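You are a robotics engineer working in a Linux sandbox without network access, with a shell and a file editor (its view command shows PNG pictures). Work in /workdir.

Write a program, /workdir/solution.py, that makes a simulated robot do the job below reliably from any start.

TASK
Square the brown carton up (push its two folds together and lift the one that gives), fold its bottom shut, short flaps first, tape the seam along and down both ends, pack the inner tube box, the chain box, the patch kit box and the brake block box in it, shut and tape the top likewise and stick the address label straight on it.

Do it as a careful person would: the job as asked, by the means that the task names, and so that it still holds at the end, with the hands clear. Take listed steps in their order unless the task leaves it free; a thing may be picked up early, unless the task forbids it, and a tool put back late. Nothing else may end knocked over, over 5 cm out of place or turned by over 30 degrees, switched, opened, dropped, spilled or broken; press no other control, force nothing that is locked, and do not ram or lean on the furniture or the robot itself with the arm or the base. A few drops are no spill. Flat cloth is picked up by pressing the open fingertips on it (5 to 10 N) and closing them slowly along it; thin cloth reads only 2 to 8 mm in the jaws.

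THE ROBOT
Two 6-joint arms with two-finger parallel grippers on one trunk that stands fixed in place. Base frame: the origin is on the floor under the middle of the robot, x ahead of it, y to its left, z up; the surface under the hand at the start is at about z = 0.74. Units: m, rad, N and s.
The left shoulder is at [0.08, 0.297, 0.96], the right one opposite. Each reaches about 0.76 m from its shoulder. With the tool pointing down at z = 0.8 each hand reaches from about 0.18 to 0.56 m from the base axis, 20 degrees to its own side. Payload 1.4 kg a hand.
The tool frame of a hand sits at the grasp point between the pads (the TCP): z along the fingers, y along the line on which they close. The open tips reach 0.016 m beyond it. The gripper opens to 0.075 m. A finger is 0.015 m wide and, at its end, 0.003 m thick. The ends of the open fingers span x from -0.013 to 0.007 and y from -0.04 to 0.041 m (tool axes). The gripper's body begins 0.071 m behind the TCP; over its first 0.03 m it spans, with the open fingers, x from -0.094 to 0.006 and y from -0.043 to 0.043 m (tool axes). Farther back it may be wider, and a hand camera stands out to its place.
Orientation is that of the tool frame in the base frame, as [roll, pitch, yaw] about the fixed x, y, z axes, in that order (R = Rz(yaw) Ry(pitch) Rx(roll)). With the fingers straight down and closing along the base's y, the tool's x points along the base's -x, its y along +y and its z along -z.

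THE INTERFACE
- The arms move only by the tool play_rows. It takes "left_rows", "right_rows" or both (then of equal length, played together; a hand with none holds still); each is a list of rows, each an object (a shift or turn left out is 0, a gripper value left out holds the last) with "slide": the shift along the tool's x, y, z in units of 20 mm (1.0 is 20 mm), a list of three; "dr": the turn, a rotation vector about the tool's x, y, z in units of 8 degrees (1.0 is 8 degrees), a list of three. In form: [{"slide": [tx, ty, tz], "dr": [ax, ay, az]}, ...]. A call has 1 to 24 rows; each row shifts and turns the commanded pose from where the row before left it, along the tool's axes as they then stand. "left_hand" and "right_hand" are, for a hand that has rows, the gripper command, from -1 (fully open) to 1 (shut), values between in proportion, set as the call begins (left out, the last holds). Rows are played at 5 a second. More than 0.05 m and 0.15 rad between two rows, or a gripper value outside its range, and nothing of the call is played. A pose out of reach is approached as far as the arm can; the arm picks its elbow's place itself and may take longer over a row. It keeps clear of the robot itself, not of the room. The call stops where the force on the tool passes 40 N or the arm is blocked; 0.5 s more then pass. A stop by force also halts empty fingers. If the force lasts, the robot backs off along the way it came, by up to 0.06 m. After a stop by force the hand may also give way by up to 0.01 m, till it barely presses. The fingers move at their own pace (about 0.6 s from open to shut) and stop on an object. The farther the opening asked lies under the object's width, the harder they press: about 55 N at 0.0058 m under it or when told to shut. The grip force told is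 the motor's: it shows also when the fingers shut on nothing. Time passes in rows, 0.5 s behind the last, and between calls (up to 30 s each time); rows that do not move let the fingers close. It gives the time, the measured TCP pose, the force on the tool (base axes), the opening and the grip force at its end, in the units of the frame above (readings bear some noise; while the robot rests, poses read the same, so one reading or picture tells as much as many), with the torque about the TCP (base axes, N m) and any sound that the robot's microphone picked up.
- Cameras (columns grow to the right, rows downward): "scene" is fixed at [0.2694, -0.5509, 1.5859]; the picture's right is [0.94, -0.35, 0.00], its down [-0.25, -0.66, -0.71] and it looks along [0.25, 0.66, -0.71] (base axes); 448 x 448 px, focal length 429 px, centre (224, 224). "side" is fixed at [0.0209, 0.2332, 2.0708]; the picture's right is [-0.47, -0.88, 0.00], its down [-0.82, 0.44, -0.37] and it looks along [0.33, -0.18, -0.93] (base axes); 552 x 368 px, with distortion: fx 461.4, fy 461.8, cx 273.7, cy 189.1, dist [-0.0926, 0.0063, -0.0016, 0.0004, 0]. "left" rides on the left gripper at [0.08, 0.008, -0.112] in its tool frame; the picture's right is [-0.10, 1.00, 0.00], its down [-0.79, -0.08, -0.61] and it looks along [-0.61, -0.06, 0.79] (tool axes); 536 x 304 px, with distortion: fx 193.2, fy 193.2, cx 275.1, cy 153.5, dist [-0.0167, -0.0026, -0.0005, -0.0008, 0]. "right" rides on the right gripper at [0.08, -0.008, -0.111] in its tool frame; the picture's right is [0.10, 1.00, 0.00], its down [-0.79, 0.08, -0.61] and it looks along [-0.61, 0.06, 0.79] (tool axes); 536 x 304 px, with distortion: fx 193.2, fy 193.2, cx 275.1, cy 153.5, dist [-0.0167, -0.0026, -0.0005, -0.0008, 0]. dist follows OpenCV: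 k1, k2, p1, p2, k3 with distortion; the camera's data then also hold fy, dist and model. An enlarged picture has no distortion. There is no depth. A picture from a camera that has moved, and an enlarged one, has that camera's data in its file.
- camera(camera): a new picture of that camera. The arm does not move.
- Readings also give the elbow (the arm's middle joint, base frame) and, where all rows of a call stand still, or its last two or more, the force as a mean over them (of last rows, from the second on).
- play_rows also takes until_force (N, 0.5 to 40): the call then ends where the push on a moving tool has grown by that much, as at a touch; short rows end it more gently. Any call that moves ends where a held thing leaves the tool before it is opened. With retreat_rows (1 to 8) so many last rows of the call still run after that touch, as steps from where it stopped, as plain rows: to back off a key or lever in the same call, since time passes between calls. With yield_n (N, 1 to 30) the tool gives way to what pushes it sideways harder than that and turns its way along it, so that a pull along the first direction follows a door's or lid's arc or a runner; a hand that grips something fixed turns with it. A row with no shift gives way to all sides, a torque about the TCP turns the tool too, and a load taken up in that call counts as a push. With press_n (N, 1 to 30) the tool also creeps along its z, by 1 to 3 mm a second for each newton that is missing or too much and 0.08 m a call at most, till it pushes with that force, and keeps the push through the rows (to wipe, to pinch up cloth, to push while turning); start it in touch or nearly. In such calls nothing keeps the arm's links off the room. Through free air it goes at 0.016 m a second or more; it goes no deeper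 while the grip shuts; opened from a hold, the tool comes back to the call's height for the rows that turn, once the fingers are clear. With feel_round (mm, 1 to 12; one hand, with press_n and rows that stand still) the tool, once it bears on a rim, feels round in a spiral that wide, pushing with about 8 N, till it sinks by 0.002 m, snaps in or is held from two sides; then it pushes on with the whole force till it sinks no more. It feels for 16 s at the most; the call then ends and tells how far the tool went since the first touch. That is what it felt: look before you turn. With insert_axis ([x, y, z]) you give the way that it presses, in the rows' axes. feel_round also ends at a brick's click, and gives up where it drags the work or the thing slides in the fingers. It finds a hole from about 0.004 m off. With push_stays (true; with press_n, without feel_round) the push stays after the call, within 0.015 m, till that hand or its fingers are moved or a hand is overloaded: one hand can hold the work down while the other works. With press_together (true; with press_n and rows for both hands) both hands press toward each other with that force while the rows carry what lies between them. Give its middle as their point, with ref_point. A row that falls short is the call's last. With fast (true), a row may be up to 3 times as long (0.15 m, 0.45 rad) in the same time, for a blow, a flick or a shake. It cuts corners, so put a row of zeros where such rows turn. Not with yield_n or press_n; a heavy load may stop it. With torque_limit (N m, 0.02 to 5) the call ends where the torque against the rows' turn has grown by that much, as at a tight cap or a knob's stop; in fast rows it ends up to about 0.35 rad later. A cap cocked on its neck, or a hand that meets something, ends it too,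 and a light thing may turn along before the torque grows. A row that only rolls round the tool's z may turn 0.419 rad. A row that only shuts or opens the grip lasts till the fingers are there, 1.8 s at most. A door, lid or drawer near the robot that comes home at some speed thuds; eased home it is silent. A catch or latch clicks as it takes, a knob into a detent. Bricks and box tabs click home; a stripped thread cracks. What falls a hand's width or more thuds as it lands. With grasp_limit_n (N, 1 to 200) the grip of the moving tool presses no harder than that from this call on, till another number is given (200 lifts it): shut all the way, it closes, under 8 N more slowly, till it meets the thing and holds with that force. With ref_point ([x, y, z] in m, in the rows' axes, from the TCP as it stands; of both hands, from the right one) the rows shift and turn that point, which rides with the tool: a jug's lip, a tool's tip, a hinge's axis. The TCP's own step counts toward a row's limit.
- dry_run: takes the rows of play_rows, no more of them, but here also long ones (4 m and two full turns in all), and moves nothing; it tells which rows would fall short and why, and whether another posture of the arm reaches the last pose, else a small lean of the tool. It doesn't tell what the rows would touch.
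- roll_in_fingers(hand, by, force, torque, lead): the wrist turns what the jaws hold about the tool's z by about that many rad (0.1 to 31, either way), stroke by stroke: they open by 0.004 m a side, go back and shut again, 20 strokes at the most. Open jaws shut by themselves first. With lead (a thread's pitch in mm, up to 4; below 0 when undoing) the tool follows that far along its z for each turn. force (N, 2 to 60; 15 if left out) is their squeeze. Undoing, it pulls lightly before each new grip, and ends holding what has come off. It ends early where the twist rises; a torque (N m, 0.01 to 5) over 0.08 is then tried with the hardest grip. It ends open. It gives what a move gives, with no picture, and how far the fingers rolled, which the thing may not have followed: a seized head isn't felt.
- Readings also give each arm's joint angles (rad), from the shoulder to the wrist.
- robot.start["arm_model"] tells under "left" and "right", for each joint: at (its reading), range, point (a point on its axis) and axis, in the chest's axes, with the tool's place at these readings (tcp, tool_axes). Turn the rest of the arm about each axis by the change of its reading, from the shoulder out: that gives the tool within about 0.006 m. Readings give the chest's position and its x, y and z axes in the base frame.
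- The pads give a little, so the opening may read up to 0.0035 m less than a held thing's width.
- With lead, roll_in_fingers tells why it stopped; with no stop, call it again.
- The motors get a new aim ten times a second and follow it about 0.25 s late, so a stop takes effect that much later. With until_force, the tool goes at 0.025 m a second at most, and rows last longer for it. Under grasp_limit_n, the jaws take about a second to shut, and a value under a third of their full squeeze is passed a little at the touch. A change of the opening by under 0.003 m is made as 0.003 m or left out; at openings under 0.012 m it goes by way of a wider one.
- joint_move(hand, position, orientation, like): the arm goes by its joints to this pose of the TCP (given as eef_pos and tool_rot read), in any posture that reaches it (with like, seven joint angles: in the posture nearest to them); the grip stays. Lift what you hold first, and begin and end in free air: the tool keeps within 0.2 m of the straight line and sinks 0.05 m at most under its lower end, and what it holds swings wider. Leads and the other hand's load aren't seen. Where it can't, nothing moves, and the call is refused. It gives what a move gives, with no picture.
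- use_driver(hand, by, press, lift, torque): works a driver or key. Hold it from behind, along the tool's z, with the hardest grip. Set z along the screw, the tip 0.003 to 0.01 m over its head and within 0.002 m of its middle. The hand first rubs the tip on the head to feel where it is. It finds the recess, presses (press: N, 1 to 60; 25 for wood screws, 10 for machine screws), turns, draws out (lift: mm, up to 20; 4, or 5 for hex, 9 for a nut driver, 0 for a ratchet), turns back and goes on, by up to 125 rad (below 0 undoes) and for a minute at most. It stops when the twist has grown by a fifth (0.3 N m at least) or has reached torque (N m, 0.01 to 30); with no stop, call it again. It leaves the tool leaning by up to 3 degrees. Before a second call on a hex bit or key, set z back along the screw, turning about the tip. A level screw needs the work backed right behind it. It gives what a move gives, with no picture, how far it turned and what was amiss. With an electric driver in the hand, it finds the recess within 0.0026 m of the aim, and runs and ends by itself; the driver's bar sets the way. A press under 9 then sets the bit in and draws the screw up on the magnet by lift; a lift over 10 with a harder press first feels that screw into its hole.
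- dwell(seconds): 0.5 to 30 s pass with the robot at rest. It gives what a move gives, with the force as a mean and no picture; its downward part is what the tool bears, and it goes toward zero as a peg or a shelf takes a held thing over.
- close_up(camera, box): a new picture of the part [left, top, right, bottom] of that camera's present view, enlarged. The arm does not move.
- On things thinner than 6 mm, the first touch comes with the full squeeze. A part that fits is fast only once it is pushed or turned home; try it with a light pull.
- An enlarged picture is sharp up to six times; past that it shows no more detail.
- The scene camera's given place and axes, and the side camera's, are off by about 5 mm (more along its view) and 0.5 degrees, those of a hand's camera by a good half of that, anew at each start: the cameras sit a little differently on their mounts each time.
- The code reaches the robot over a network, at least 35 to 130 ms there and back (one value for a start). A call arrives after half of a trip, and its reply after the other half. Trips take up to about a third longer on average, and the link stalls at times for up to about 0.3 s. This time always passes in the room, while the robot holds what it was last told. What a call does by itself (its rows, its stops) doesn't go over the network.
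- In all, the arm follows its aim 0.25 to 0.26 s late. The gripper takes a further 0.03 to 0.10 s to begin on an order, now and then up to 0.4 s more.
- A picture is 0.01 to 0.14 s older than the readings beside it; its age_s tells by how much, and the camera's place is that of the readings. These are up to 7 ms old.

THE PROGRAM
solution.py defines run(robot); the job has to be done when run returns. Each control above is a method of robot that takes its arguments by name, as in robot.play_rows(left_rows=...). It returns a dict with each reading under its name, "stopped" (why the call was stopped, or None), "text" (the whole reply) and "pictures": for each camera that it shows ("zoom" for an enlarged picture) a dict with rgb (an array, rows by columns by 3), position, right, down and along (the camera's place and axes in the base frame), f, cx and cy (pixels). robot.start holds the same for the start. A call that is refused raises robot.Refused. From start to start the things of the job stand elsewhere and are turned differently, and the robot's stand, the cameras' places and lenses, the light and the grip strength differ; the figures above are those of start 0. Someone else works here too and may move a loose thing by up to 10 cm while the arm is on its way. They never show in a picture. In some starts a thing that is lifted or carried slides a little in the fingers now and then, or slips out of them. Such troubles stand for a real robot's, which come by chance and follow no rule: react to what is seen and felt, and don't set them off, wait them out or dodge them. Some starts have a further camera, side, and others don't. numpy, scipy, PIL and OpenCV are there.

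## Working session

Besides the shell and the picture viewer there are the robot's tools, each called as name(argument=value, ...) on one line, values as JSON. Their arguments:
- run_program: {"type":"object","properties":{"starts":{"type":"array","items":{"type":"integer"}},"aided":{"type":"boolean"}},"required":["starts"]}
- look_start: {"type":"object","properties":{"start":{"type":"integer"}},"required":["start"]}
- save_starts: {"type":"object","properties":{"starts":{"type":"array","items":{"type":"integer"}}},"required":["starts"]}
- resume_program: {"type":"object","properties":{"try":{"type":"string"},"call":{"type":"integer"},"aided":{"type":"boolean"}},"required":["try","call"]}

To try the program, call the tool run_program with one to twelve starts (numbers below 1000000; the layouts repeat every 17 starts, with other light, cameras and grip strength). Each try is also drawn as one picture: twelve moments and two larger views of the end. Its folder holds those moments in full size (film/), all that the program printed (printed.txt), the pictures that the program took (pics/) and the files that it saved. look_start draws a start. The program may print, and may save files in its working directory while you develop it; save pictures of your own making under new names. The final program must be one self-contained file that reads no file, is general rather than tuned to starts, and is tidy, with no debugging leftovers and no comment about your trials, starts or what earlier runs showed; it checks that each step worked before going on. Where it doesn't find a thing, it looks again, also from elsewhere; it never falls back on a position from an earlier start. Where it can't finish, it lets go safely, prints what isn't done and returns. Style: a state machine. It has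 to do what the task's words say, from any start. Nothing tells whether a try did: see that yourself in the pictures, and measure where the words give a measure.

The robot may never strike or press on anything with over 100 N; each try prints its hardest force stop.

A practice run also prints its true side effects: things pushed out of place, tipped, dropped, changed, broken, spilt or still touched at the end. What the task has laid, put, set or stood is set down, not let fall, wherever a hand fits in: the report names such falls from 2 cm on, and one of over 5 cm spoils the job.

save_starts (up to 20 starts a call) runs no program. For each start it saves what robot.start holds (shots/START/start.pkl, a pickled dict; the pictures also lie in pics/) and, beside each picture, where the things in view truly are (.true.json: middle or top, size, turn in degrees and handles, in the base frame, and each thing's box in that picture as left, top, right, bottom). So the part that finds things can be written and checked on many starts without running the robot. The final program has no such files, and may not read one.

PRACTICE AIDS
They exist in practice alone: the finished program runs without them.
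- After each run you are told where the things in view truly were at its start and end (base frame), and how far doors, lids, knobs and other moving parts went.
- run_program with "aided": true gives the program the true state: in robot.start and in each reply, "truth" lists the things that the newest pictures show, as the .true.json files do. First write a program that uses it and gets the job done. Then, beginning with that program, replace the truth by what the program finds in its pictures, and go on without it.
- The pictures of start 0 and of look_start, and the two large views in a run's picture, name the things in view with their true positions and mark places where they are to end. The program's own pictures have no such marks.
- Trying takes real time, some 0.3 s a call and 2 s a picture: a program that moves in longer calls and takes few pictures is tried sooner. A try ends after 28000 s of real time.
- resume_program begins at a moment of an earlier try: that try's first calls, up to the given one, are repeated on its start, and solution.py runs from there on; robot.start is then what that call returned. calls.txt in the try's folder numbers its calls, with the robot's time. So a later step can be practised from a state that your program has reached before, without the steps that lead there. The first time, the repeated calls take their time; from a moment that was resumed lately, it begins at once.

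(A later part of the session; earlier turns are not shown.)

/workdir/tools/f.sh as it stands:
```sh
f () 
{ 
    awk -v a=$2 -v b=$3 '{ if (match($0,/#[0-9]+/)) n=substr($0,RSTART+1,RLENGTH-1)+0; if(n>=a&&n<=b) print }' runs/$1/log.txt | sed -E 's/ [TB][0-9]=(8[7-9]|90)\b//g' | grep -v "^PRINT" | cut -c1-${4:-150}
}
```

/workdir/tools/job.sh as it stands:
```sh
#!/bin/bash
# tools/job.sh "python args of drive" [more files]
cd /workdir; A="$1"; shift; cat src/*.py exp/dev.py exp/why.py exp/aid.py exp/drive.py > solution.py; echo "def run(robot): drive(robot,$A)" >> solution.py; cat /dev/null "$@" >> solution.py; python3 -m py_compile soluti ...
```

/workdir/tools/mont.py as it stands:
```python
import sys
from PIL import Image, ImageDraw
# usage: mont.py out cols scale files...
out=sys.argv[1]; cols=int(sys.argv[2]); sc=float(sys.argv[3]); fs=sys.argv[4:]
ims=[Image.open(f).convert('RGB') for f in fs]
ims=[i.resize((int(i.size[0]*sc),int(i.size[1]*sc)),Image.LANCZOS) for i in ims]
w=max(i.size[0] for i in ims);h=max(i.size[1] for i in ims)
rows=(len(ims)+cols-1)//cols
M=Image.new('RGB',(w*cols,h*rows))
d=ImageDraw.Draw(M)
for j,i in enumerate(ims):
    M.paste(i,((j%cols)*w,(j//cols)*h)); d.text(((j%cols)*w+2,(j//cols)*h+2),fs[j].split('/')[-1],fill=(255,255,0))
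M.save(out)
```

```bash
cd /workdir; pkill -f tools/mock.py; for n in 11 6 8 9 1 2 3 4 5 7 10 12; do echo "$n: $(grep -c '^===' /tmp/m/$n.txt) $(grep -E 'TROUBLE|Done|Error' /tmp/m/$n.txt | cut -c1-130 | head -3) $(tail -1 /tmp/m/$n.txt | cut -c1-100)"; done
```

```text
11: 34 PRINT Done. mock ok: 565 calls 3466 rows ~1089 s, cpu 87.8
6: 34 PRINT Done. mock ok: 617 calls 3688 rows ~1170 s, cpu 83.4
8: 34 PRINT Done. mock ok: 596 calls 3577 rows ~1133 s, cpu 175.5
9: 31 PRINT Done. mock ok: 576 calls 3491 rows ~1101 s, cpu 68.8
1: 32 PRINT Done. mock ok: 593 calls 3566 rows ~1128 s, cpu 69.3
2: 32 PRINT Done. mock ok: 602 calls 3549 rows ~1131 s, cpu 166.0
3: 33 PRINT Done. mock ok: 569 calls 3553 rows ~1109 s, cpu 101.0
4: 34 PRINT Done. mock ok: 598 calls 3581 rows ~1135 s, cpu 74.2
5: 30 PRINT Done. mock ok: 545 calls 3304 rows ~1042 s, cpu 63.4
7: 33 PRINT Done. mock ok: 583 calls 3531 rows ~1114 s, cpu 70.2
10: 31 PRINT Done. mock ok: 573 calls 3547 rows ~1110 s, cpu 67.6
12: 0  
```

```bash
cd /workdir; cp -r src src_115; cat src/*.py > solution.py; python3 -m py_compile solution.py; cat tools/sum.py; cat tools/ends.py
```

```text
"tools/sum.py first [last]: one short summary for each run"
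import sys,glob,re,os
lo=int(sys.argv[1]); hi=int(sys.argv[2]) if len(sys.argv)>2 else 999
for d in sorted(glob.glob('/workdir/runs/*')):
    if not lo<=int(os.path.basename(d)[:3])<=hi or not os.path.exists(d+'/log.txt'): continue
    if os.path.exists(d+'/pics') and not os.path.exists(d+'/kept'): os.system('cp -r %s/pics %s/kept; cp -r %s/film %s/kept_film'%(d,d,d,d))
    L=open(d+'/log.txt').read().split('\n'); print('##',os.path.basename(d),[l for l in L if l.startswith('=== #')][-1][4:40],'flags',sum('<<<<' in l for l in L))
    seen={}
    for i,l in enumerate(L):
        k=re.sub(r'[-+0-9.# ]','',l)[:28]
        m=re.search(r'\| off (\d+)',l); big=re.search(r'<<<<(\d+)',l)
        if 'TROUBLE' in l or 'Error' in l or l.startswith('   #') and not re.search(r"None \['heard: (rip|snap)[a-z, ]*'\]$",l) or 'thud' in l or m and 40<int(m[1])<300 or big and int(big[1])>int(os.environ.get('BIG',16)) and 'take_label label' not in l:
            seen[k]=seen.get(k,0)+1
            if seen[k]<3: print('  ',re.sub(r' [TB]\d=(8[7-9]|90)\b','',l).strip()[:175])
"tools/ends.py RUN: the last close-up of each try"
import sys,glob,cv2,numpy as np
ims=[]
for run in sorted(glob.glob('/workdir/runs/%s_*'%sys.argv[1])):
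    f=sorted(glob.glob(run+'/film/*.png')+glob.glob(run+'/kept_film/*.png'),key=lambda f:f.split('/')[-1])[-1]; im=cv2.imread(f); im=cv2.resize(im,(380,380),interpolation=cv2.INTER_AREA)
    cv2.putText(im,run.split('start')[-1],(4,16),0,.6,(0,255,255),2); ims.append(im)
c=min(len(ims),5 if len(ims)>6 else 3); ims+=[ims[0]*0]*(-len(ims)%c)
cv2.imwrite('/workdir/view/a.png',np.vstack([np.hstack(ims[i:i+c]) for i in range(0,len(ims),c)]))
```

run_program(starts=[125])

```text
start 125: the program ran to its end; ended at 1552 s after 951 calls; force stops 0; side effects: none; picture: runs/115_start125/film.png
truly, at the start (base frame, m): brown carton middle [0.401, -0.016, 0.742], turned -68.0 degrees; inner tube box middle [0.291, 0.16, 0.761], turned 15.0 degrees; brown carton inside top [0.36, -0.033, 0.823], turned -68.0 degrees; chain box middle [0.304, 0.29, 0.755], turned -19.0 degrees; patch kit box middle [0.416, 0.18, 0.752], turned -109.0 degrees; brake block box middle [0.445, 0.312, 0.755], turned 15.0 degrees; address label middle [0.603, 0.174, 0.815], turned -59.0 degrees; brown carton left bottom flap middle [0.309, -0.022, 0.748], turned to 0.0 degrees (shut 90.0, open 0.0); brown carton front bottom flap middle [0.317, -0.051, 0.742], turned to 0.0 degrees (shut 90.0, open 0.0); brown carton left wall middle [0.39, 0.012, 0.748], turned to 2.0 degrees (shut 90.0, open 0.0); brown carton back bottom flap middle [0.378, -0.199, 0.751], turned to 0.0 degrees (shut 90.0, open 0.0); brown carton right bottom flap middle [0.393, -0.225, 0.745], turned to -0.0 degrees (shut 90.0, open 0.0); brown carton back wall middle [0.462, -0.164, 0.751], turned to 178.0 degrees (shut 90.0, open 0.0); brown carton left top flap middle [0.47, 0.045, 0.748],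 turned to 0.0 degrees (shut 90.0, open 0.0); brown carton front top flap middle [0.485, 0.019, 0.742], turned to 0.0 degrees (shut 90.0, open 0.0); brown carton right wall middle [0.474, -0.192, 0.745], turned to 2.0 degrees (shut 90.0, open 0.0)
truly, at the end (base frame, m): brown carton middle [0.467, -0.11, 0.792], turned -99.0 degrees; inner tube box middle [0.378, -0.15, 0.768], turned 82.0 degrees; brown carton inside top [0.386, -0.097, 0.748], turned -99.0 degrees; chain box middle [0.401, -0.037, 0.762], turned 81.0 degrees; patch kit box middle [0.375, -0.157, 0.801], turned 81.0 degrees; brake block box middle [0.397, -0.041, 0.792], turned 81.0 degrees; address label middle [0.342, -0.102, 0.845], turned 172.0 degrees; brown carton right top flap middle [0.374, -0.168, 0.839], turned to 90.0 degrees (shut 90.0, open 0.0); brown carton back top flap middle [0.345, -0.093, 0.843], turned to 90.3 degrees (shut 90.0, open 0.0); brown carton right wall middle [0.368, -0.209, 0.792], turned to 89.0 degrees (shut 90.0, open 0.0); brown carton front top flap middle [0.427, -0.104, 0.843], turned to 90.2 degrees (shut 90.0, open 0.0); brown carton back wall middle [0.305, -0.086, 0.792], turned to 91.0 degrees (shut 90.0, open 0.0)
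truly, parts that move: brown carton left bottom flap turns from 90 (shut) to 0 (open) degrees: 0 at the start, -6.6 to 110.2 on the way, 89.7 at the end; brown carton front bottom flap turns from 90 (shut) to 0 (open) degrees: 0 at the start, -0.2 to 90.3 on the way, 90 at the end; brown carton left wall turns from 90 (shut) to 0 (open) degrees: 2 at the start, 2 to 135 on the way, 89 at the end; brown carton back bottom flap turns from 90 (shut) to 0 (open) degrees: 0 at the start, 0 to 90.3 on the way, 90 at the end; brown carton right bottom flap turns from 90 (shut) to 0 (open) degrees: -0 at the start, -5.7 to 111.7 on the way, 89.7 at the end; brown carton back wall turns from 90 (shut) to 0 (open) degrees: 178 at the start, 45 to 178 on the way, 91 at the end; brown carton left top flap turns from 90 (shut) to 0 (open) degrees: 0 at the start, 0 to 105.3 on the way, 90 at the end; brown carton front top flap turns from 90 (shut) to 0 (open) degrees: 0 at the start, -3.9 to 90.3 on the way, 90.2 at the end
pack: the jaws missed the patch kit box
Done.
```

View /workdir/runs/115_start125/film.png

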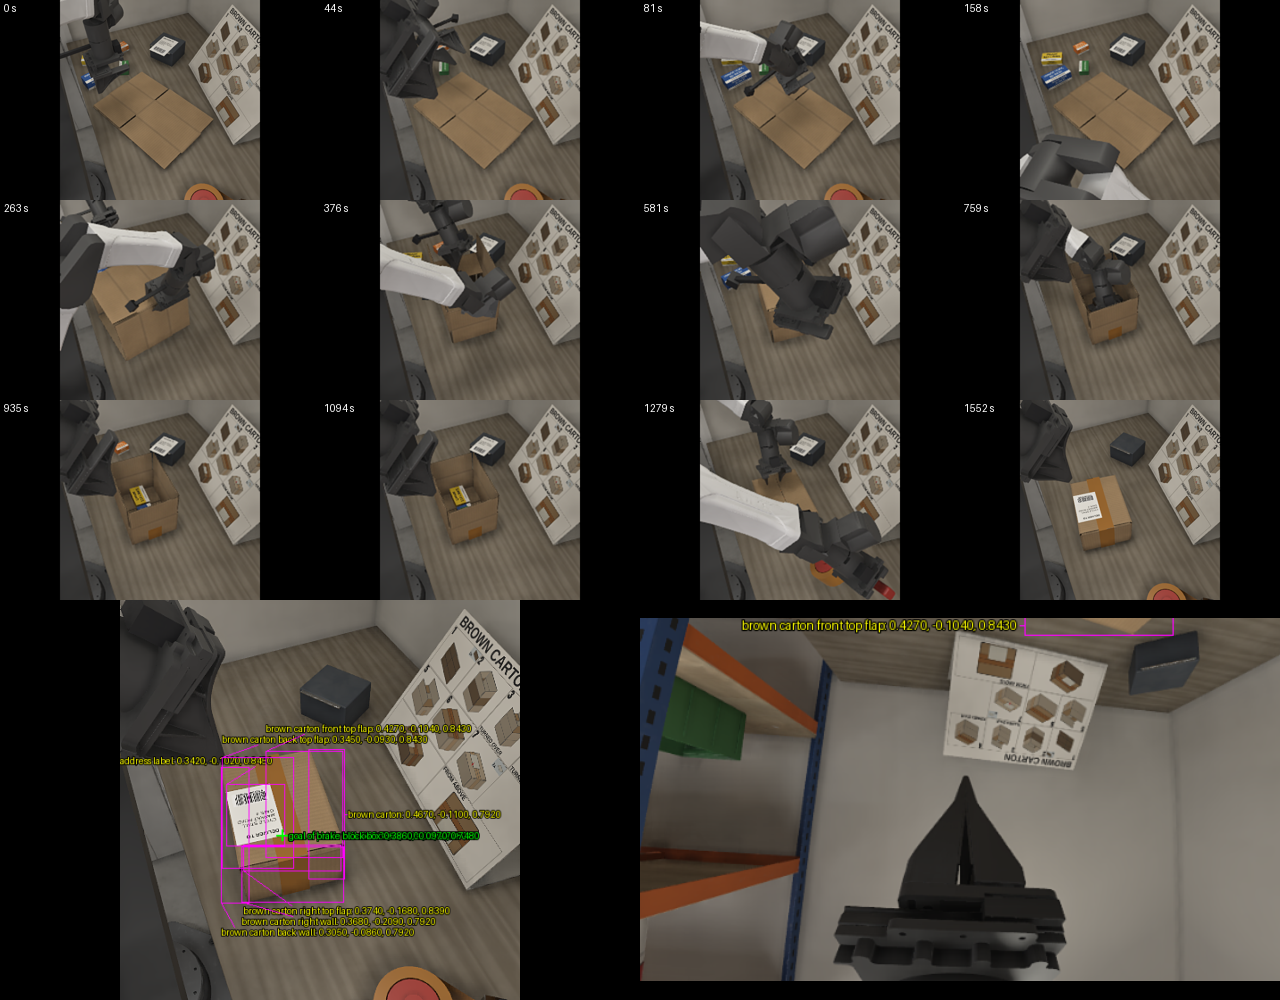

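```bash
cd /workdir; ls runs/115_start125; ls runs/115_start125/film; cat tools/pics.py
```

```text
calls.txt
film
film.png
pics
printed.txt
solution.py
00_0s.png
01_44s.png
02_81s.png
03_158s.png
04_263s.png
05_376s.png
06_581s.png
07_759s.png
08_935s.png
09_1094s.png
10_1279s.png
11_1552s.png
"tools/pics.py RUN cols scale n n n: the pictures of these calls"
import sys,glob,os
run=glob.glob('/workdir/runs/%s*'%sys.argv[1])[0]; d='/kept/' if os.path.exists(run+'/kept') else '/pics/'
F=sorted((f for f in glob.glob(run+d+'*.png') if '/000_' not in f),key=lambda f:int(os.path.basename(f).split('_')[0])); N=[int(l.split()[0]) for l in open(run+'/calls.txt') if 'camera' in l or 'close_up' in l]
D=dict(zip(N[::-1],F[::-1])); os.system('python3 /workdir/tools/mont.py /workdir/view/a.png %s %s '%tuple(sys.argv[2:4])+' '.join(D[int(n)] for n in sys.argv[4:] if int(n) in D))
```

```bash
cd /workdir; ps aux --sort=-%cpu | head -4 | cut -c1-150; ls -l --time-style=full-iso runs/115_start125/solution.py runs/115_start125/calls.txt solution.py | awk '{print $7,$9}'; cp -r runs/115_start125/pics runs/115_start125/kept; awk '$2>800&&$2<960&&/close_up|camera/' runs/115_start125/calls.txt | awk '{printf "%s:%s%s ",$1,$2,substr($4,2,1)}'
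```

```text
USER       PID %CPU %MEM    VSZ   RSS TTY      STAT START   TIME COMMAND
root      3224  0.3  0.0      0     0 ?        I    Jan03   0:39 [kdamond.0]
root         1  0.3  0.3  66556 14352 ?        S<Ll Jan03   1:04 /process_api --firecracker-init --addr 0.0.0.0:2024 --max-ws-buffer-size 32768 --bloc
00:00:00.000000000 runs/115_start125/calls.txt
01:37:08.668458352 runs/115_start125/solution.py
01:36:46.239321555 solution.py
463:804.1l 464:804.1a 472:820.6l 473:820.7a 484:836.4l 485:836.5a 486:836.6a 487:837.5l 488:837.6a 489:837.6a 505:855.9l 506:855.9a 507:856.0a 508:856.9l 509:857.0a 514:871.8l 515:871.9a 523:897.2a 524:897.3l 526:902.5a 531:921.4a 532:921.4l 534:924.9a 537:935.5a 544:959.9l 545:959.9a 
```

```bash
cd /workdir; sed -n 510,523p runs/115_start125/calls.txt | tr '\n' ';'; python3 tools/pics.py 115_start125 3 0.8 514 515 523 524 544 545
```

```text
510 862.2 s play_rows;511 864.3 s play_rows;512 869.8 s play_rows;513 871.8 s play_rows;514 871.8 s close_up;515 871.9 s camera;516 873.9 s play_rows;517 879.8 s play_rows;518 881.6 s play_rows;519 887.0 s play_rows;520 889.0 s play_rows;521 894.6 s play_rows;522 897.2 s play_rows;523 897.2 s camera;
```

View /workdir/view/a.png

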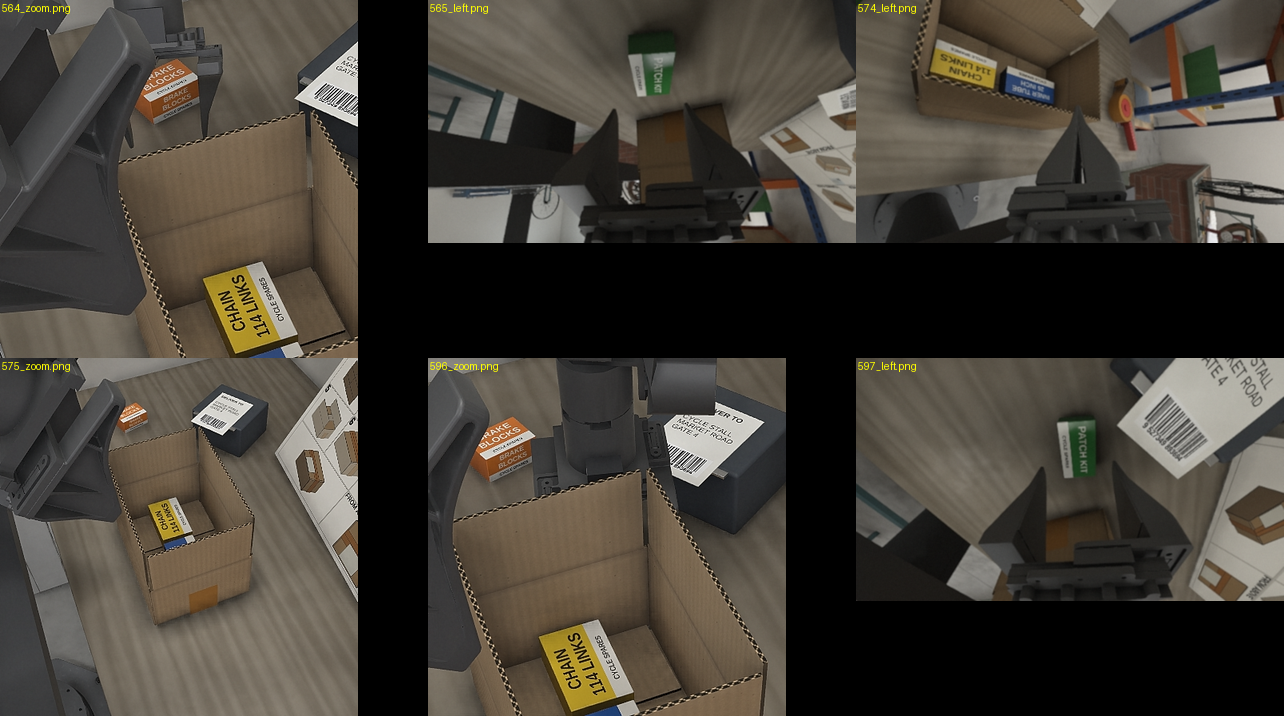

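```bash
cd /workdir; tools/job.sh "None,troubles=10"
```

```text
(no output)
```

run_program(starts=[127,116,117,118,130], aided=true)

```text
start 127: the program ran to its end; ended at 1556 s after 934 calls; force stops 0; side effects: none; picture: runs/116_start127/film.png
truly, at the start (base frame, m): brown carton middle [0.4, -0.04, 0.742], turned -90.0 degrees; inner tube box middle [0.32, 0.155, 0.761], turned 2.0 degrees; brown carton inside top [0.355, -0.04, 0.823], turned -90.0 degrees; chain box middle [0.34, 0.314, 0.755], turned 165.0 degrees; patch kit box middle [0.45, 0.15, 0.752], turned -93.0 degrees; brake block box middle [0.573, 0.039, 0.755], turned -144.0 degrees; address label middle [0.575, 0.19, 0.815], turned -90.0 degrees; brown carton left bottom flap middle [0.313, -0.01, 0.748], turned to 0.0 degrees (shut 90.0, open 0.0); brown carton front bottom flap middle [0.309, -0.04, 0.742], turned to 0.0 degrees (shut 90.0, open 0.0); brown carton left wall middle [0.4, -0.01, 0.748], turned to 2.0 degrees (shut 90.0, open 0.0); brown carton back bottom flap middle [0.309, -0.2, 0.751], turned to 0.0 degrees (shut 90.0, open 0.0); brown carton right bottom flap middle [0.313, -0.23, 0.745], turned to -0.0 degrees (shut 90.0, open 0.0); brown carton back wall middle [0.4, -0.2, 0.751], turned to 178.0 degrees (shut 90.0, open 0.0); brown carton left top flap middle [0.487, -0.01, 0.748], turned to 0.0 degrees (shut 90.0, open 0.0); brown carton right wall middle [0.4, -0.23, 0.745], turned to 2.0 degrees (shut 90.0, open 0.0); brown carton front top flap middle [0.491, -0.04, 0.742], turned to 0.0 degrees (shut 90.0, open 0.0)
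truly, at the end (base frame, m): brown carton middle [0.473, -0.088, 0.792], turned -96.0 degrees; inner tube box middle [0.39, -0.133, 0.768], turned 87.0 degrees; brown carton inside top [0.392, -0.08, 0.748], turned -96.0 degrees; chain box middle [0.4, -0.019, 0.762], turned -95.0 degrees; patch kit box middle [0.384, -0.144, 0.801], turned 85.0 degrees; brake block box middle [0.398, -0.022, 0.792], turned -96.0 degrees; address label middle [0.354, -0.086, 0.846], turned 176.0 degrees; brown carton right top flap middle [0.384, -0.153, 0.839], turned to 90.0 degrees (shut 90.0, open 0.0); brown carton back top flap middle [0.351, -0.079, 0.843], turned to 90.2 degrees (shut 90.0, open 0.0); brown carton right wall middle [0.381, -0.193, 0.792], turned to 88.8 degrees (shut 90.0, open 0.0); brown carton front top flap middle [0.433, -0.084, 0.843], turned to 90.2 degrees (shut 90.0, open 0.0)
truly, parts that move: brown carton left bottom flap turns from 90 (shut) to 0 (open) degrees: 0 at the start, 0 to 110 on the way, 89.7 at the end; brown carton front bottom flap turns from 90 (shut) to 0 (open) degrees: 0 at the start, 0 to 90.3 on the way, 90 at the end; brown carton left wall turns from 90 (shut) to 0 (open) degrees: 2 at the start, 2 to 135 on the way, 88.8 at the end; brown carton back bottom flap turns from 90 (shut) to 0 (open) degrees: 0 at the start, 0 to 90.3 on the way, 90 at the end; brown carton right bottom flap turns from 90 (shut) to 0 (open) degrees: -0 at the start, -0 to 111.3 on the way, 89.7 at the end; brown carton back wall turns from 90 (shut) to 0 (open) degrees: 178 at the start, 45 to 178 on the way, 91.2 at the end; brown carton left top flap turns from 90 (shut) to 0 (open) degrees: 0 at the start, -1 to 107.7 on the way, 90 at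 the end; brown carton right wall turns from 90 (shut) to 0 (open) degrees: 2 at the start, 2 to 135 on the way, 88.8 at the end
pack: a move was cut short: stopped in row 4 (left hand): the held thing left the tool; the commanded pose is now the measured one
Done.

start 116: the program ran to its end; ended at 1811 s after 1047 calls; force stops 0; side effects: none; picture: runs/116_start116/film.png
truly, at the start (base frame, m): brown carton middle [0.4, -0.04, 0.742], turned -90.0 degrees; inner tube box middle [0.32, 0.155, 0.761], turned 2.0 degrees; brown carton inside top [0.355, -0.04, 0.823], turned -90.0 degrees; chain box middle [0.298, 0.248, 0.755], turned 59.0 degrees; patch kit box middle [0.45, 0.15, 0.752], turned -93.0 degrees; brake block box middle [0.423, 0.265, 0.755], turned -76.0 degrees; address label middle [0.575, 0.19, 0.815], turned -90.0 degrees; brown carton left bottom flap middle [0.313, -0.01, 0.748], turned to 0.0 degrees (shut 90.0, open 0.0); brown carton front bottom flap middle [0.309, -0.04, 0.742], turned to 0.0 degrees (shut 90.0, open 0.0); brown carton left wall middle [0.4, -0.01, 0.748], turned to 2.0 degrees (shut 90.0, open 0.0); brown carton back bottom flap middle [0.309, -0.2, 0.751], turned to 0.0 degrees (shut 90.0, open 0.0); brown carton right bottom flap middle [0.312, -0.23, 0.745], turned to -0.0 degrees (shut 90.0, open 0.0); brown carton back wall middle [0.4, -0.2, 0.751], turned to 178.0 degrees (shut 90.0, open 0.0); brown carton left top flap middle [0.487, -0.01, 0.748], turned to 0.0 degrees (shut 90.0, open 0.0); brown carton front top flap middle [0.491, -0.04, 0.742], turned to 0.0 degrees (shut 90.0, open 0.0); brown carton right wall middle [0.4, -0.23, 0.745], turned to 2.0 degrees (shut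 90.0, open 0.0)
truly, at the end (base frame, m): brown carton middle [0.473, -0.082, 0.792], turned -92.0 degrees; inner tube box middle [0.39, -0.13, 0.768], turned 89.0 degrees; brown carton inside top [0.392, -0.079, 0.748], turned -92.0 degrees; chain box middle [0.399, -0.023, 0.762], turned 88.0 degrees; patch kit box middle [0.388, -0.136, 0.801], turned 89.0 degrees; brake block box middle [0.398, -0.021, 0.792], turned 88.0 degrees; address label middle [0.348, -0.087, 0.845], turned 178.0 degrees; brown carton right top flap middle [0.388, -0.151, 0.839], turned to 90.0 degrees (shut 90.0, open 0.0); brown carton back top flap middle [0.35, -0.08, 0.843], turned to 90.3 degrees (shut 90.0, open 0.0); brown carton right wall middle [0.387, -0.192, 0.792], turned to 88.8 degrees (shut 90.0, open 0.0); brown carton front top flap middle [0.433, -0.08, 0.843], turned to 90.2 degrees (shut 90.0, open 0.0)
truly, parts that move: brown carton left bottom flap turns from 90 (shut) to 0 (open) degrees: 0 at the start, 0 to 116.4 on the way, 89.7 at the end; brown carton front bottom flap turns from 90 (shut) to 0 (open) degrees: 0 at the start, 0 to 90.3 on the way, 90 at the end; brown carton left wall turns from 90 (shut) to 0 (open) degrees: 2 at the start, 2 to 135 on the way, 88.8 at the end; brown carton back bottom flap turns from 90 (shut) to 0 (open) degrees: 0 at the start, 0 to 90.3 on the way, 90 at the end; brown carton right bottom flap turns from 90 (shut) to 0 (open) degrees: -0 at the start, -0 to 119.3 on the way, 89.7 at the end; brown carton back wall turns from 90 (shut) to 0 (open) degrees: 178 at the start, 45 to 178 on the way, 91.2 at the end; brown carton left top flap turns from 90 (shut) to 0 (open) degrees: 0 at the start, -0.9 to 112.1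 on the way, 90 at the end; brown carton front top flap turns from 90 (shut) to 0 (open) degrees: 0 at the start, -0.4 to 90.3 on the way, 90.2 at the end
tape: the gun has turned in the fingers
Done.

start 117: the program ran to its end; ended at 1393 s after 882 calls; force stops 0; side effects: none; picture: runs/116_start117/film.png
truly, at the start (base frame, m): brown carton middle [0.5, -0.09, 0.742], turned -90.0 degrees; inner tube box middle [0.452, 0.116, 0.761], turned 168.0 degrees; brown carton inside top [0.455, -0.09, 0.823], turned -90.0 degrees; chain box middle [0.586, 0.09, 0.755], turned 106.0 degrees; patch kit box middle [0.56, 0.218, 0.752], turned -93.0 degrees; brake block box middle [0.494, 0.295, 0.755], turned 16.0 degrees; address label middle [0.675, 0.14, 0.815], turned -90.0 degrees; brown carton front bottom flap middle [0.409, -0.09, 0.742], turned to 0.0 degrees (shut 90.0, open 0.0); brown carton left bottom flap middle [0.413, -0.06, 0.748], turned to 0.0 degrees (shut 90.0, open 0.0); brown carton back bottom flap middle [0.409, -0.25, 0.751], turned to 0.0 degrees (shut 90.0, open 0.0); brown carton right bottom flap middle [0.412, -0.28, 0.745], turned to -0.0 degrees (shut 90.0, open 0.0); brown carton left wall middle [0.5, -0.06, 0.748], turned to 2.0 degrees (shut 90.0, open 0.0); brown carton back wall middle [0.5, -0.25, 0.751], turned to 178.0 degrees (shut 90.0, open 0.0); brown carton right wall middle [0.5, -0.28, 0.745], turned to 2.0 degrees (shut 90.0, open 0.0); brown carton left top flap middle [0.587, -0.06, 0.748], turned to 0.0 degrees (shut 90.0, open 0.0); brown carton front top flap middle [0.591, -0.09, 0.742], turned to 0.0 degrees (shut 90.0, open 0.0)
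truly, at the end (base frame, m): brown carton middle [0.487, -0.093, 0.792], turned -98.0 degrees; inner tube box middle [0.401, -0.137, 0.768], turned 83.0 degrees; brown carton inside top [0.406, -0.082, 0.748], turned -98.0 degrees; chain box middle [0.418, -0.021, 0.762], turned -98.0 degrees; patch kit box middle [0.4, -0.142, 0.801], turned -97.0 degrees; brake block box middle [0.416, -0.025, 0.792], turned 83.0 degrees; address label middle [0.368, -0.087, 0.846], turned 173.0 degrees; brown carton right top flap middle [0.396, -0.155, 0.839], turned to 90.0 degrees (shut 90.0, open 0.0); brown carton back top flap middle [0.365, -0.081, 0.843], turned to 90.2 degrees (shut 90.0, open 0.0); brown carton right wall middle [0.391, -0.195, 0.792], turned to 88.5 degrees (shut 90.0, open 0.0); brown carton front top flap middle [0.447, -0.088, 0.843], turned to 90.2 degrees (shut 90.0, open 0.0); door middle [-0.099, 0.472, 0.999], turned to 0.0 degrees (shut 0.0, open 100.0)
truly, parts that move: brown carton front bottom flap turns from 90 (shut) to 0 (open) degrees: 0 at the start, -2 to 90.3 on the way, 90 at the end; brown carton left bottom flap turns from 90 (shut) to 0 (open) degrees: 0 at the start, -5.9 to 116.7 on the way, 89.7 at the end; brown carton back bottom flap turns from 90 (shut) to 0 (open) degrees: 0 at the start, -5.1 to 90.3 on the way, 90 at the end; brown carton right bottom flap turns from 90 (shut) to 0 (open) degrees: -0 at the start, -3.5 to 113.1 on the way, 89.7 at the end; brown carton left wall turns from 90 (shut) to 0 (open) degrees: 2 at the start, 2 to 135 on the way, 88.5 at the end; brown carton back wall turns from 90 (shut) to 0 (open) degrees: 178 at the start, 45 to 178 on the way, 91.5 at the end; brown carton right wall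 turns from 90 (shut) to 0 (open) degrees: 2 at the start, 2 to 135 on the way, 88.5 at the end; brown carton left top flap turns from 90 (shut) to 0 (open) degrees: 0 at the start, -0.7 to 111.7 on the way, 90 at the end
Done.

start 118: the program ran to its end; ended at 1500 s after 902 calls; force stops 0; side effects: none; picture: runs/116_start118/film.png
truly, at the start (base frame, m): brown carton middle [0.449, -0.021, 0.742], turned -65.0 degrees; inner tube box middle [0.378, 0.254, 0.761], turned 150.0 degrees; brown carton inside top [0.409, -0.04, 0.823], turned -65.0 degrees; chain box middle [0.381, 0.375, 0.755], turned 108.0 degrees; patch kit box middle [0.529, 0.236, 0.752], turned -152.0 degrees; brake block box middle [0.656, 0.364, 0.755], turned 73.0 degrees; address label middle [0.687, 0.215, 0.815], turned -97.0 degrees; brown carton left bottom flap middle [0.357, -0.031, 0.748], turned to 0.0 degrees (shut 90.0, open 0.0); brown carton front bottom flap middle [0.367, -0.06, 0.742], turned to 0.0 degrees (shut 90.0, open 0.0); brown carton left wall middle [0.436, 0.007, 0.748], turned to 2.0 degrees (shut 90.0, open 0.0); brown carton back bottom flap middle [0.435, -0.204, 0.751], turned to 0.0 degrees (shut 90.0, open 0.0); brown carton left top flap middle [0.515, 0.044, 0.748], turned to 0.0 degrees (shut 90.0, open 0.0); brown carton front top flap middle [0.532, 0.018, 0.742], turned to 0.0 degrees (shut 90.0, open 0.0); brown carton back wall middle [0.517, -0.165, 0.751], turned to 178.0 degrees (shut 90.0, open 0.0); brown carton back top flap middle [0.6, -0.126, 0.751], turned to 0.0 degrees (shut 90.0, open 0.0); label feeder middle [0.712, 0.211, 0.777], turned -97.0 degrees
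truly, at the end (base frame, m): brown carton middle [0.483, -0.083, 0.792], turned -98.0 degrees; inner tube box middle [0.397, -0.129, 0.768], turned 83.0 degrees; brown carton inside top [0.402, -0.072, 0.748], turned -98.0 degrees; chain box middle [0.41, -0.015, 0.762], turned -98.0 degrees; patch kit box middle [0.39, -0.135, 0.801], turned 82.0 degrees; brake block box middle [0.412, -0.018, 0.792], turned 82.0 degrees; address label middle [0.361, -0.082, 0.845], turned 172.0 degrees; brown carton right top flap middle [0.391, -0.145, 0.839], turned to 90.0 degrees (shut 90.0, open 0.0); brown carton back top flap middle [0.36, -0.072, 0.843], turned to 90.3 degrees (shut 90.0, open 0.0); brown carton right wall middle [0.386, -0.186, 0.792], turned to 87.8 degrees (shut 90.0, open 0.0); brown carton front top flap middle [0.443, -0.078, 0.843], turned to 90.2 degrees (shut 90.0, open 0.0)
truly, parts that move: brown carton left bottom flap turns from 90 (shut) to 0 (open) degrees: 0 at the start, -6.4 to 114.2 on the way, 89.7 at the end; brown carton front bottom flap turns from 90 (shut) to 0 (open) degrees: 0 at the start, 0 to 90.3 on the way, 90 at the end; brown carton left wall turns from 90 (shut) to 0 (open) degrees: 2 at the start, 2 to 135 on the way, 87.8 at the end; brown carton back bottom flap turns from 90 (shut) to 0 (open) degrees: 0 at the start, -0.5 to 90.3 on the way, 90 at the end; brown carton left top flap turns from 90 (shut) to 0 (open) degrees: 0 at the start, -2.1 to 109.2 on the way, 90 at the end; brown carton front top flap turns from 90 (shut) to 0 (open) degrees: 0 at the start, -2.9 to 90.3 on the way, 90.2 at the end; brown carton back wall turns from 90 (shut) to 0 (open) degrees: 178 at the start, 45 to 178 on the way, 92.2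 at the end; brown carton back top flap turns from 90 (shut) to 0 (open) degrees: 0 at the start, -0.1 to 90.3 on the way, 90.3 at the end
pack: a move was cut short: stopped in row 4 (left hand): the held thing left the tool; the commanded pose is now the measured one
pack: the inner tube box is not to be seen
Done.

start 130: the program ran to its end; ended at 1281 s after 755 calls; force stops 0; side effects: none; picture: runs/116_start130/film.png
truly, at the start (base frame, m): brown carton middle [0.45, -0.09, 0.742], turned -90.0 degrees; inner tube box middle [0.476, 0.132, 0.761], turned 29.0 degrees; brown carton inside top [0.405, -0.09, 0.823], turned -90.0 degrees; chain box middle [0.33, 0.24, 0.755], turned -128.0 degrees; patch kit box middle [0.626, -0.011, 0.752], turned 76.0 degrees; brake block box middle [0.511, 0.27, 0.755], turned 147.0 degrees; address label middle [0.625, 0.14, 0.815], turned -90.0 degrees; brown carton front bottom flap middle [0.359, -0.09, 0.742], turned to 0.0 degrees (shut 90.0, open 0.0); brown carton left bottom flap middle [0.363, -0.06, 0.748], turned to 0.0 degrees (shut 90.0, open 0.0); brown carton back bottom flap middle [0.359, -0.25, 0.751], turned to 0.0 degrees (shut 90.0, open 0.0); brown carton right bottom flap middle [0.362, -0.28, 0.745], turned to -0.0 degrees (shut 90.0, open 0.0); brown carton left wall middle [0.45, -0.06, 0.748], turned to 2.0 degrees (shut 90.0, open 0.0); brown carton back wall middle [0.45, -0.25, 0.751], turned to 178.0 degrees (shut 90.0, open 0.0); brown carton right wall middle [0.45, -0.28, 0.745], turned to 2.0 degrees (shut 90.0, open 0.0); brown carton left top flap middle [0.537, -0.06, 0.748], turned to 0.0 degrees (shut 90.0, open 0.0); brown carton front top flap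 middle [0.541, -0.09, 0.742], turned to 0.0 degrees (shut 90.0, open 0.0)
truly, at the end (base frame, m): brown carton middle [0.486, -0.09, 0.792], turned -98.0 degrees; inner tube box middle [0.399, -0.128, 0.768], turned -97.0 degrees; brown carton inside top [0.405, -0.079, 0.748], turned -98.0 degrees; chain box middle [0.413, -0.022, 0.762], turned -99.0 degrees; patch kit box middle [0.626, -0.011, 0.752], turned 76.0 degrees; brake block box middle [0.511, 0.27, 0.755], turned 147.0 degrees; address label middle [0.625, 0.14, 0.815], turned -90.0 degrees; brown carton right top flap middle [0.389, -0.192, 0.88], turned to -1.0 degrees (shut 90.0, open 0.0); brown carton back top flap middle [0.327, -0.072, 0.884], turned to 5.8 degrees (shut 90.0, open 0.0); brown carton right wall middle [0.389, -0.192, 0.792], turned to 88.6 degrees (shut 90.0, open 0.0); brown carton front top flap middle [0.488, -0.091, 0.884], turned to -3.5 degrees (shut 90.0, open 0.0); brown carton left top flap middle [0.42, 0.029, 0.88], turned to 1.0 degrees (shut 90.0, open 0.0)
truly, parts that move: brown carton front bottom flap turns from 90 (shut) to 0 (open) degrees: 0 at the start, -1.8 to 90.3 on the way, 90 at the end; brown carton left bottom flap turns from 90 (shut) to 0 (open) degrees: 0 at the start, -3.6 to 114.3 on the way, 89.7 at the end; brown carton back bottom flap turns from 90 (shut) to 0 (open) degrees: 0 at the start, -10.4 to 90.3 on the way, 90 at the end; brown carton right bottom flap turns from 90 (shut) to 0 (open) degrees: -0 at the start, -5.5 to 112.6 on the way, 89.7 at the end; brown carton left wall turns from 90 (shut) to 0 (open) degrees: 2 at the start, 2 to 135 on the way, 88.6 at the end; brown carton back wall turns from 90 (shut) to 0 (open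) degrees: 178 at the start, 45 to 178 on the way, 91.4 at the end; brown carton right wall turns from 90 (shut) to 0 (open) degrees: 2 at the start, 2 to 135 on the way, 88.6 at the end; brown carton left top flap turns from 90 (shut) to 0 (open) degrees: 0 at the start, 0 to 1.2 on the way, 1 at the end
hold_seam: a move was cut short: row 5 steps farther than a row can; nothing moved
Not done: shutting and taping the top, packing the patch kit box, packing the brake block box, putting the tape gun back, sticking the label on
```

```bash
cd /workdir; python3 tools/sum.py 116; python3 tools/ends.py 116
```

```text
## 116_start116 #1046 finish t=1807 cpu=172  flags 6
   TROUBLE the gun has turned in the fingers #374 ['tape:2498']
## 116_start117 #881 finish t=1389 cpu=150  flags 5
   #509 pack chain box [ 0.427 -0.017  0.762] 85 | off 20 sr 0.83/0.16 0s +17 +0 +0 yaw+0.9 <<<<19
   #839 take_label label [0.682 0.144 0.815] -18 | off 46 slr 0.00/0.38 0s +124 -5 -21 yaw-18.6 <<<<154
## 116_start118 #900 finish t=1493 cpu=164  flags 41
   #48 take_in brake block box [0.645 0.356 0.755] -110 | off 657 slrl 1.81/0.17 2s -11 -8 +0 yaw-3.1 <<<<18
   #48 take_in brake block box [0.645 0.356 0.755] -110 | off 0 slrl 3.58/0.49 2s -11 -8 +0 yaw-3.1 <<<<18
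   #389 stopped in row 4 (left hand): the held thing left the tool; the commanded pose is now the measured one []
   TROUBLE a move was cut short: stopped in row 4 (left hand): the held thing left the tool; the commanded pose is now the measured one #391 ['pack:2599', 'take_box:2574', 'move:
   #440 None ["left hand out of reach, approached as far as the arm can: row 1 (row 1: the arm can't take that pose from this posture; short by 0.0 m and 0.052 rad)"]
   TROUBLE the inner tube box is not to be seen #447 ['pack:2616', 'find:1879']
## 116_start127 #933 finish t=1552 cpu=181  flags 18
   #381 stopped in row 4 (left hand): the held thing left the tool; the commanded pose is now the measured one []
   TROUBLE a move was cut short: stopped in row 4 (left hand): the held thing left the tool; the commanded pose is now the measured one #383 ['pack:2599', 'take_box:2574', 'move:
   #477 None ["left hand out of reach, approached as far as the arm can: row 1 (row 1: the arm can't take that pose from this posture; short by 0.0 m and 0.052 rad)"]
   #551 None ["right hand out of reach, approached as far as the arm can: row 1 (row 1: the arm can't take that pose from this posture; short by 0.0 m and 0.052 rad)"]
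   #631 None ["left hand out of reach, approached as far as the arm can: row 1 (row 1: the arm can't take that pose from this posture; short by 0.0 m and 0.052 rad)"]
## 116_start130 #753 finish t=1271 cpu=232  flags 6
   #255 refused row 5 steps farther than a row can; nothing moved
   TROUBLE a move was cut short: row 5 steps farther than a row can; nothing moved #257 ['hold_seam:2446', 'move:1313']
   #280 take_stock carton 0.438 -0.145 0.871 u79 z-1.00 th90 B0=84 T1=10 B1=31 B2=86 T3=-4 B3=23 | off 69 lslr 16.28/0.30 5s +0 -1 -1 yaw-0.3 th-0 B0-35 B2-26 B3+3 <<<<11
   #591 pack chain box [0.406 0.011 0.762] -97 | off 30 sr 0.86/0.15 0s +4 +29 +0 yaw+0.4 <<<<30
```

```bash
cd /workdir; source tools/f.sh; f 116_start130 225 310 190; echo ...; f 116_start130 589 665 150 | head -30
```

```text
#228 fold_long_flaps carton 0.414 -0.083 0.872 u86 z-1.00 th88 T1=6 B1=64 T3=-2 | off 4 slr 4.37/0.14 1s +1 +1 -2 yaw+0.4 th-0 T1+3 B2+5 
#234 pinch carton 0.414 -0.083 0.872 u86 z-1.00 th88 T1=6 B1=65 T3=-3 | off 1 slr 3.61/0.09 1s +1 +2 -2 yaw+0.5 th-0 B0+5 T1+3 B2+4 
#243 fold_long_flaps carton 0.413 -0.082 0.874 u80 z-1.00 th90 T1=6 B1=65 T3=-3 B3=24 | off 12 slr 4.42/0.08 0s +2 -0 -3 yaw-0.2 th-0 T1+4 B2+7 
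=== #243 hold_seam t=427 cpu=74 
   #255 refused row 5 steps farther than a row can; nothing moved
TROUBLE a move was cut short: row 5 steps farther than a row can; nothing moved #257 ['hold_seam:2446', 'move:1313']
l [0.409 0.003 0.939] err [0 0 0] dq [ 0.   0.1 -0.2  0.1 -0.   0.1] F [-0.  0.  0.] w 0.0562
r [ 0.444 -0.154  0.95 ] err [0 0 0] dq [0. 0. 0. 0. 0. 0.] F [0. 0. 0.] w 0.0219
=== #257 take_stock t=450 cpu=74 
#280 take_stock carton 0.438 -0.145 0.871 u79 z-1.00 th90 B0=84 T1=10 B1=31 B2=86 T3=-4 B3=23 | off 69 lslr 16.28/0.30 5s +0 -1 -1 yaw-0.3 th-0 B0-35 B2-26 B3+3 <<<<11
#280 take_stock gun [ 0.416 -0.59   0.769] 21 | off 15 lslr 1.93/0.05 1s  
#280 take_stock inner tube box [0.47  0.134 0.761] -150 | off 4 lslr 2.41/0.04 0s +1 -0 +0 yaw+0.6 
#280 take_stock chain box [0.324 0.248 0.755] -125 | off 4 lslr 1.97/0.08 1s +1 +5 +0 yaw+2.8 <<<<9
#280 take_stock patch kit box [ 0.618 -0.01   0.752] 76 | off 1 lslr 3.62/0.29 1s -2 -1 +0 yaw-0.3 
#280 take_stock brake block box [0.505 0.275 0.755] -33 | off 2 lslr 4.67/0.34 1s -0 +2 +0 yaw+0.1 
=== #280 stand_up t=510 cpu=85 
#290 carry carton 0.438 -0.145 0.871 u79 z-1.00 th90 B0=84 T1=10 B1=31 B2=86 T3=-3 B3=23 | off 2 slr 5.76/0.26 1s +1 -2 -1 yaw-0.4 th+0 B0-32 B2-24 <<<<10
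#296 carry carton 0.398 -0.080 0.871 u87 z-1.00 th90 B0=84 T1=10 B1=31 B2=86 T3=-4 B3=23 | off 1 slr 5.79/0.21 2s +2 -1 -1 yaw-0.5 th+0 B0-23 B1-4 B2-23 
=== #296 fold_short_flaps t=545 cpu=92 
#303 fold_short_flaps carton 0.398 -0.080 0.871 u87 z-1.00 th90 B0=84 T1=10 B1=31 B2=86 T3=-3 B3=23 | off 3 slr 5.23/0.10 0s +2 +1 -1 yaw+0.1 th-1 B0-22 B2-15 
#310 confirm carton 0.398 -0.080 0.871 u87 z-1.00 th89 B0=85 T1=11 B1=31 B2=109 T3=-5 B3=23 | off 1 slr 6.20/0.05 0s +3 +2 -1 yaw-0.3 th+0 B0-13 B2-8 
...
#589 pack carton 0.396 -0.077 0.792 u85 z1.00 th89 T1=6 T3=-4 | off 1 slr 3.63/0.16 1s +0 -0 +0 yaw-0.1 th+1 T2-3 
#591 pack chain box [0.406 0.011 0.762] -97 | off 30 sr 0.86/0.15 0s +4 +29 +0 yaw+0.4 <<<<30
=== #592 pack t=1019 cpu=138 
=== #592 stand_up t=1019 cpu=143 
#602 carry carton 0.396 -0.077 0.792 u85 z1.00 th89 T1=7 T3=-5 | off 1 slr 7.90/0.16 1s +1 +0 +0 yaw-0.3 th-0  
#608 carry carton 0.398 -0.079 0.792 u83 z1.00 th89 T1=7 T3=-4 | off 6 slr 7.76/0.19 2s +1 -1 +0 yaw-0.1 th-0  
=== #608 stand_up t=1053 cpu=153 
#614 carry carton 0.398 -0.079 0.792 u83 z1.00 th89 T1=8 T3=-3 | off 1 slr 7.51/0.15 0s +1 +0 +0 yaw-0.3 th-0 T2-3 
#620 carry carton 0.398 -0.079 0.792 u82 z1.00 th89 T1=7 T3=-4 | off 9 slr 7.27/0.13 0s +1 -0 +0 yaw-0.3 th-1  
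=== #620 stand_up t=1073 cpu=159 
#628 carry carton 0.398 -0.079 0.792 u82 z1.00 th89 T1=8 T3=-3 | off 1 slr 7.15/0.15 1s +1 +0 +0 yaw-0.4 th-0 T2-3 
#634 carry carton 0.398 -0.079 0.792 u82 z1.00 th89 T1=7 T3=-4 | off 7 slr 6.90/0.14 0s +2 +1 +0 yaw-0.3 th-1 T2-3 
=== #634 stand_up t=1093 cpu=166 
#642 carry carton 0.398 -0.079 0.792 u82 z1.00 th89 T1=8 T3=-3 | off 1 slr 7.42/0.15 0s +1 +1 +0 yaw-0.5 th-0 T2-3 
#648 carry carton 0.397 -0.080 0.792 u81 z1.00 th89 T1=7 T3=-4 | off 9 slr 7.28/0.13 0s +1 +1 +0 yaw-0.5 th-1 T2-3 
=== #648 stand_up t=1113 cpu=173 
#656 carry carton 0.397 -0.080 0.792 u81 z1.00 th89 T1=8 T3=-4 | off 1 slr 7.30/0.17 1s +2 -0 +0 yaw-0.5 th-0 T2-3 
#662 carry carton 0.398 -0.080 0.792 u81 z1.00 th89 T1=7 T3=-3 | off 8 slr 7.11/0.16 2s +2 -0 +0 yaw-0.3 th-1 T2-3 
=== #662 stand_up t=1133 cpu=182 
```

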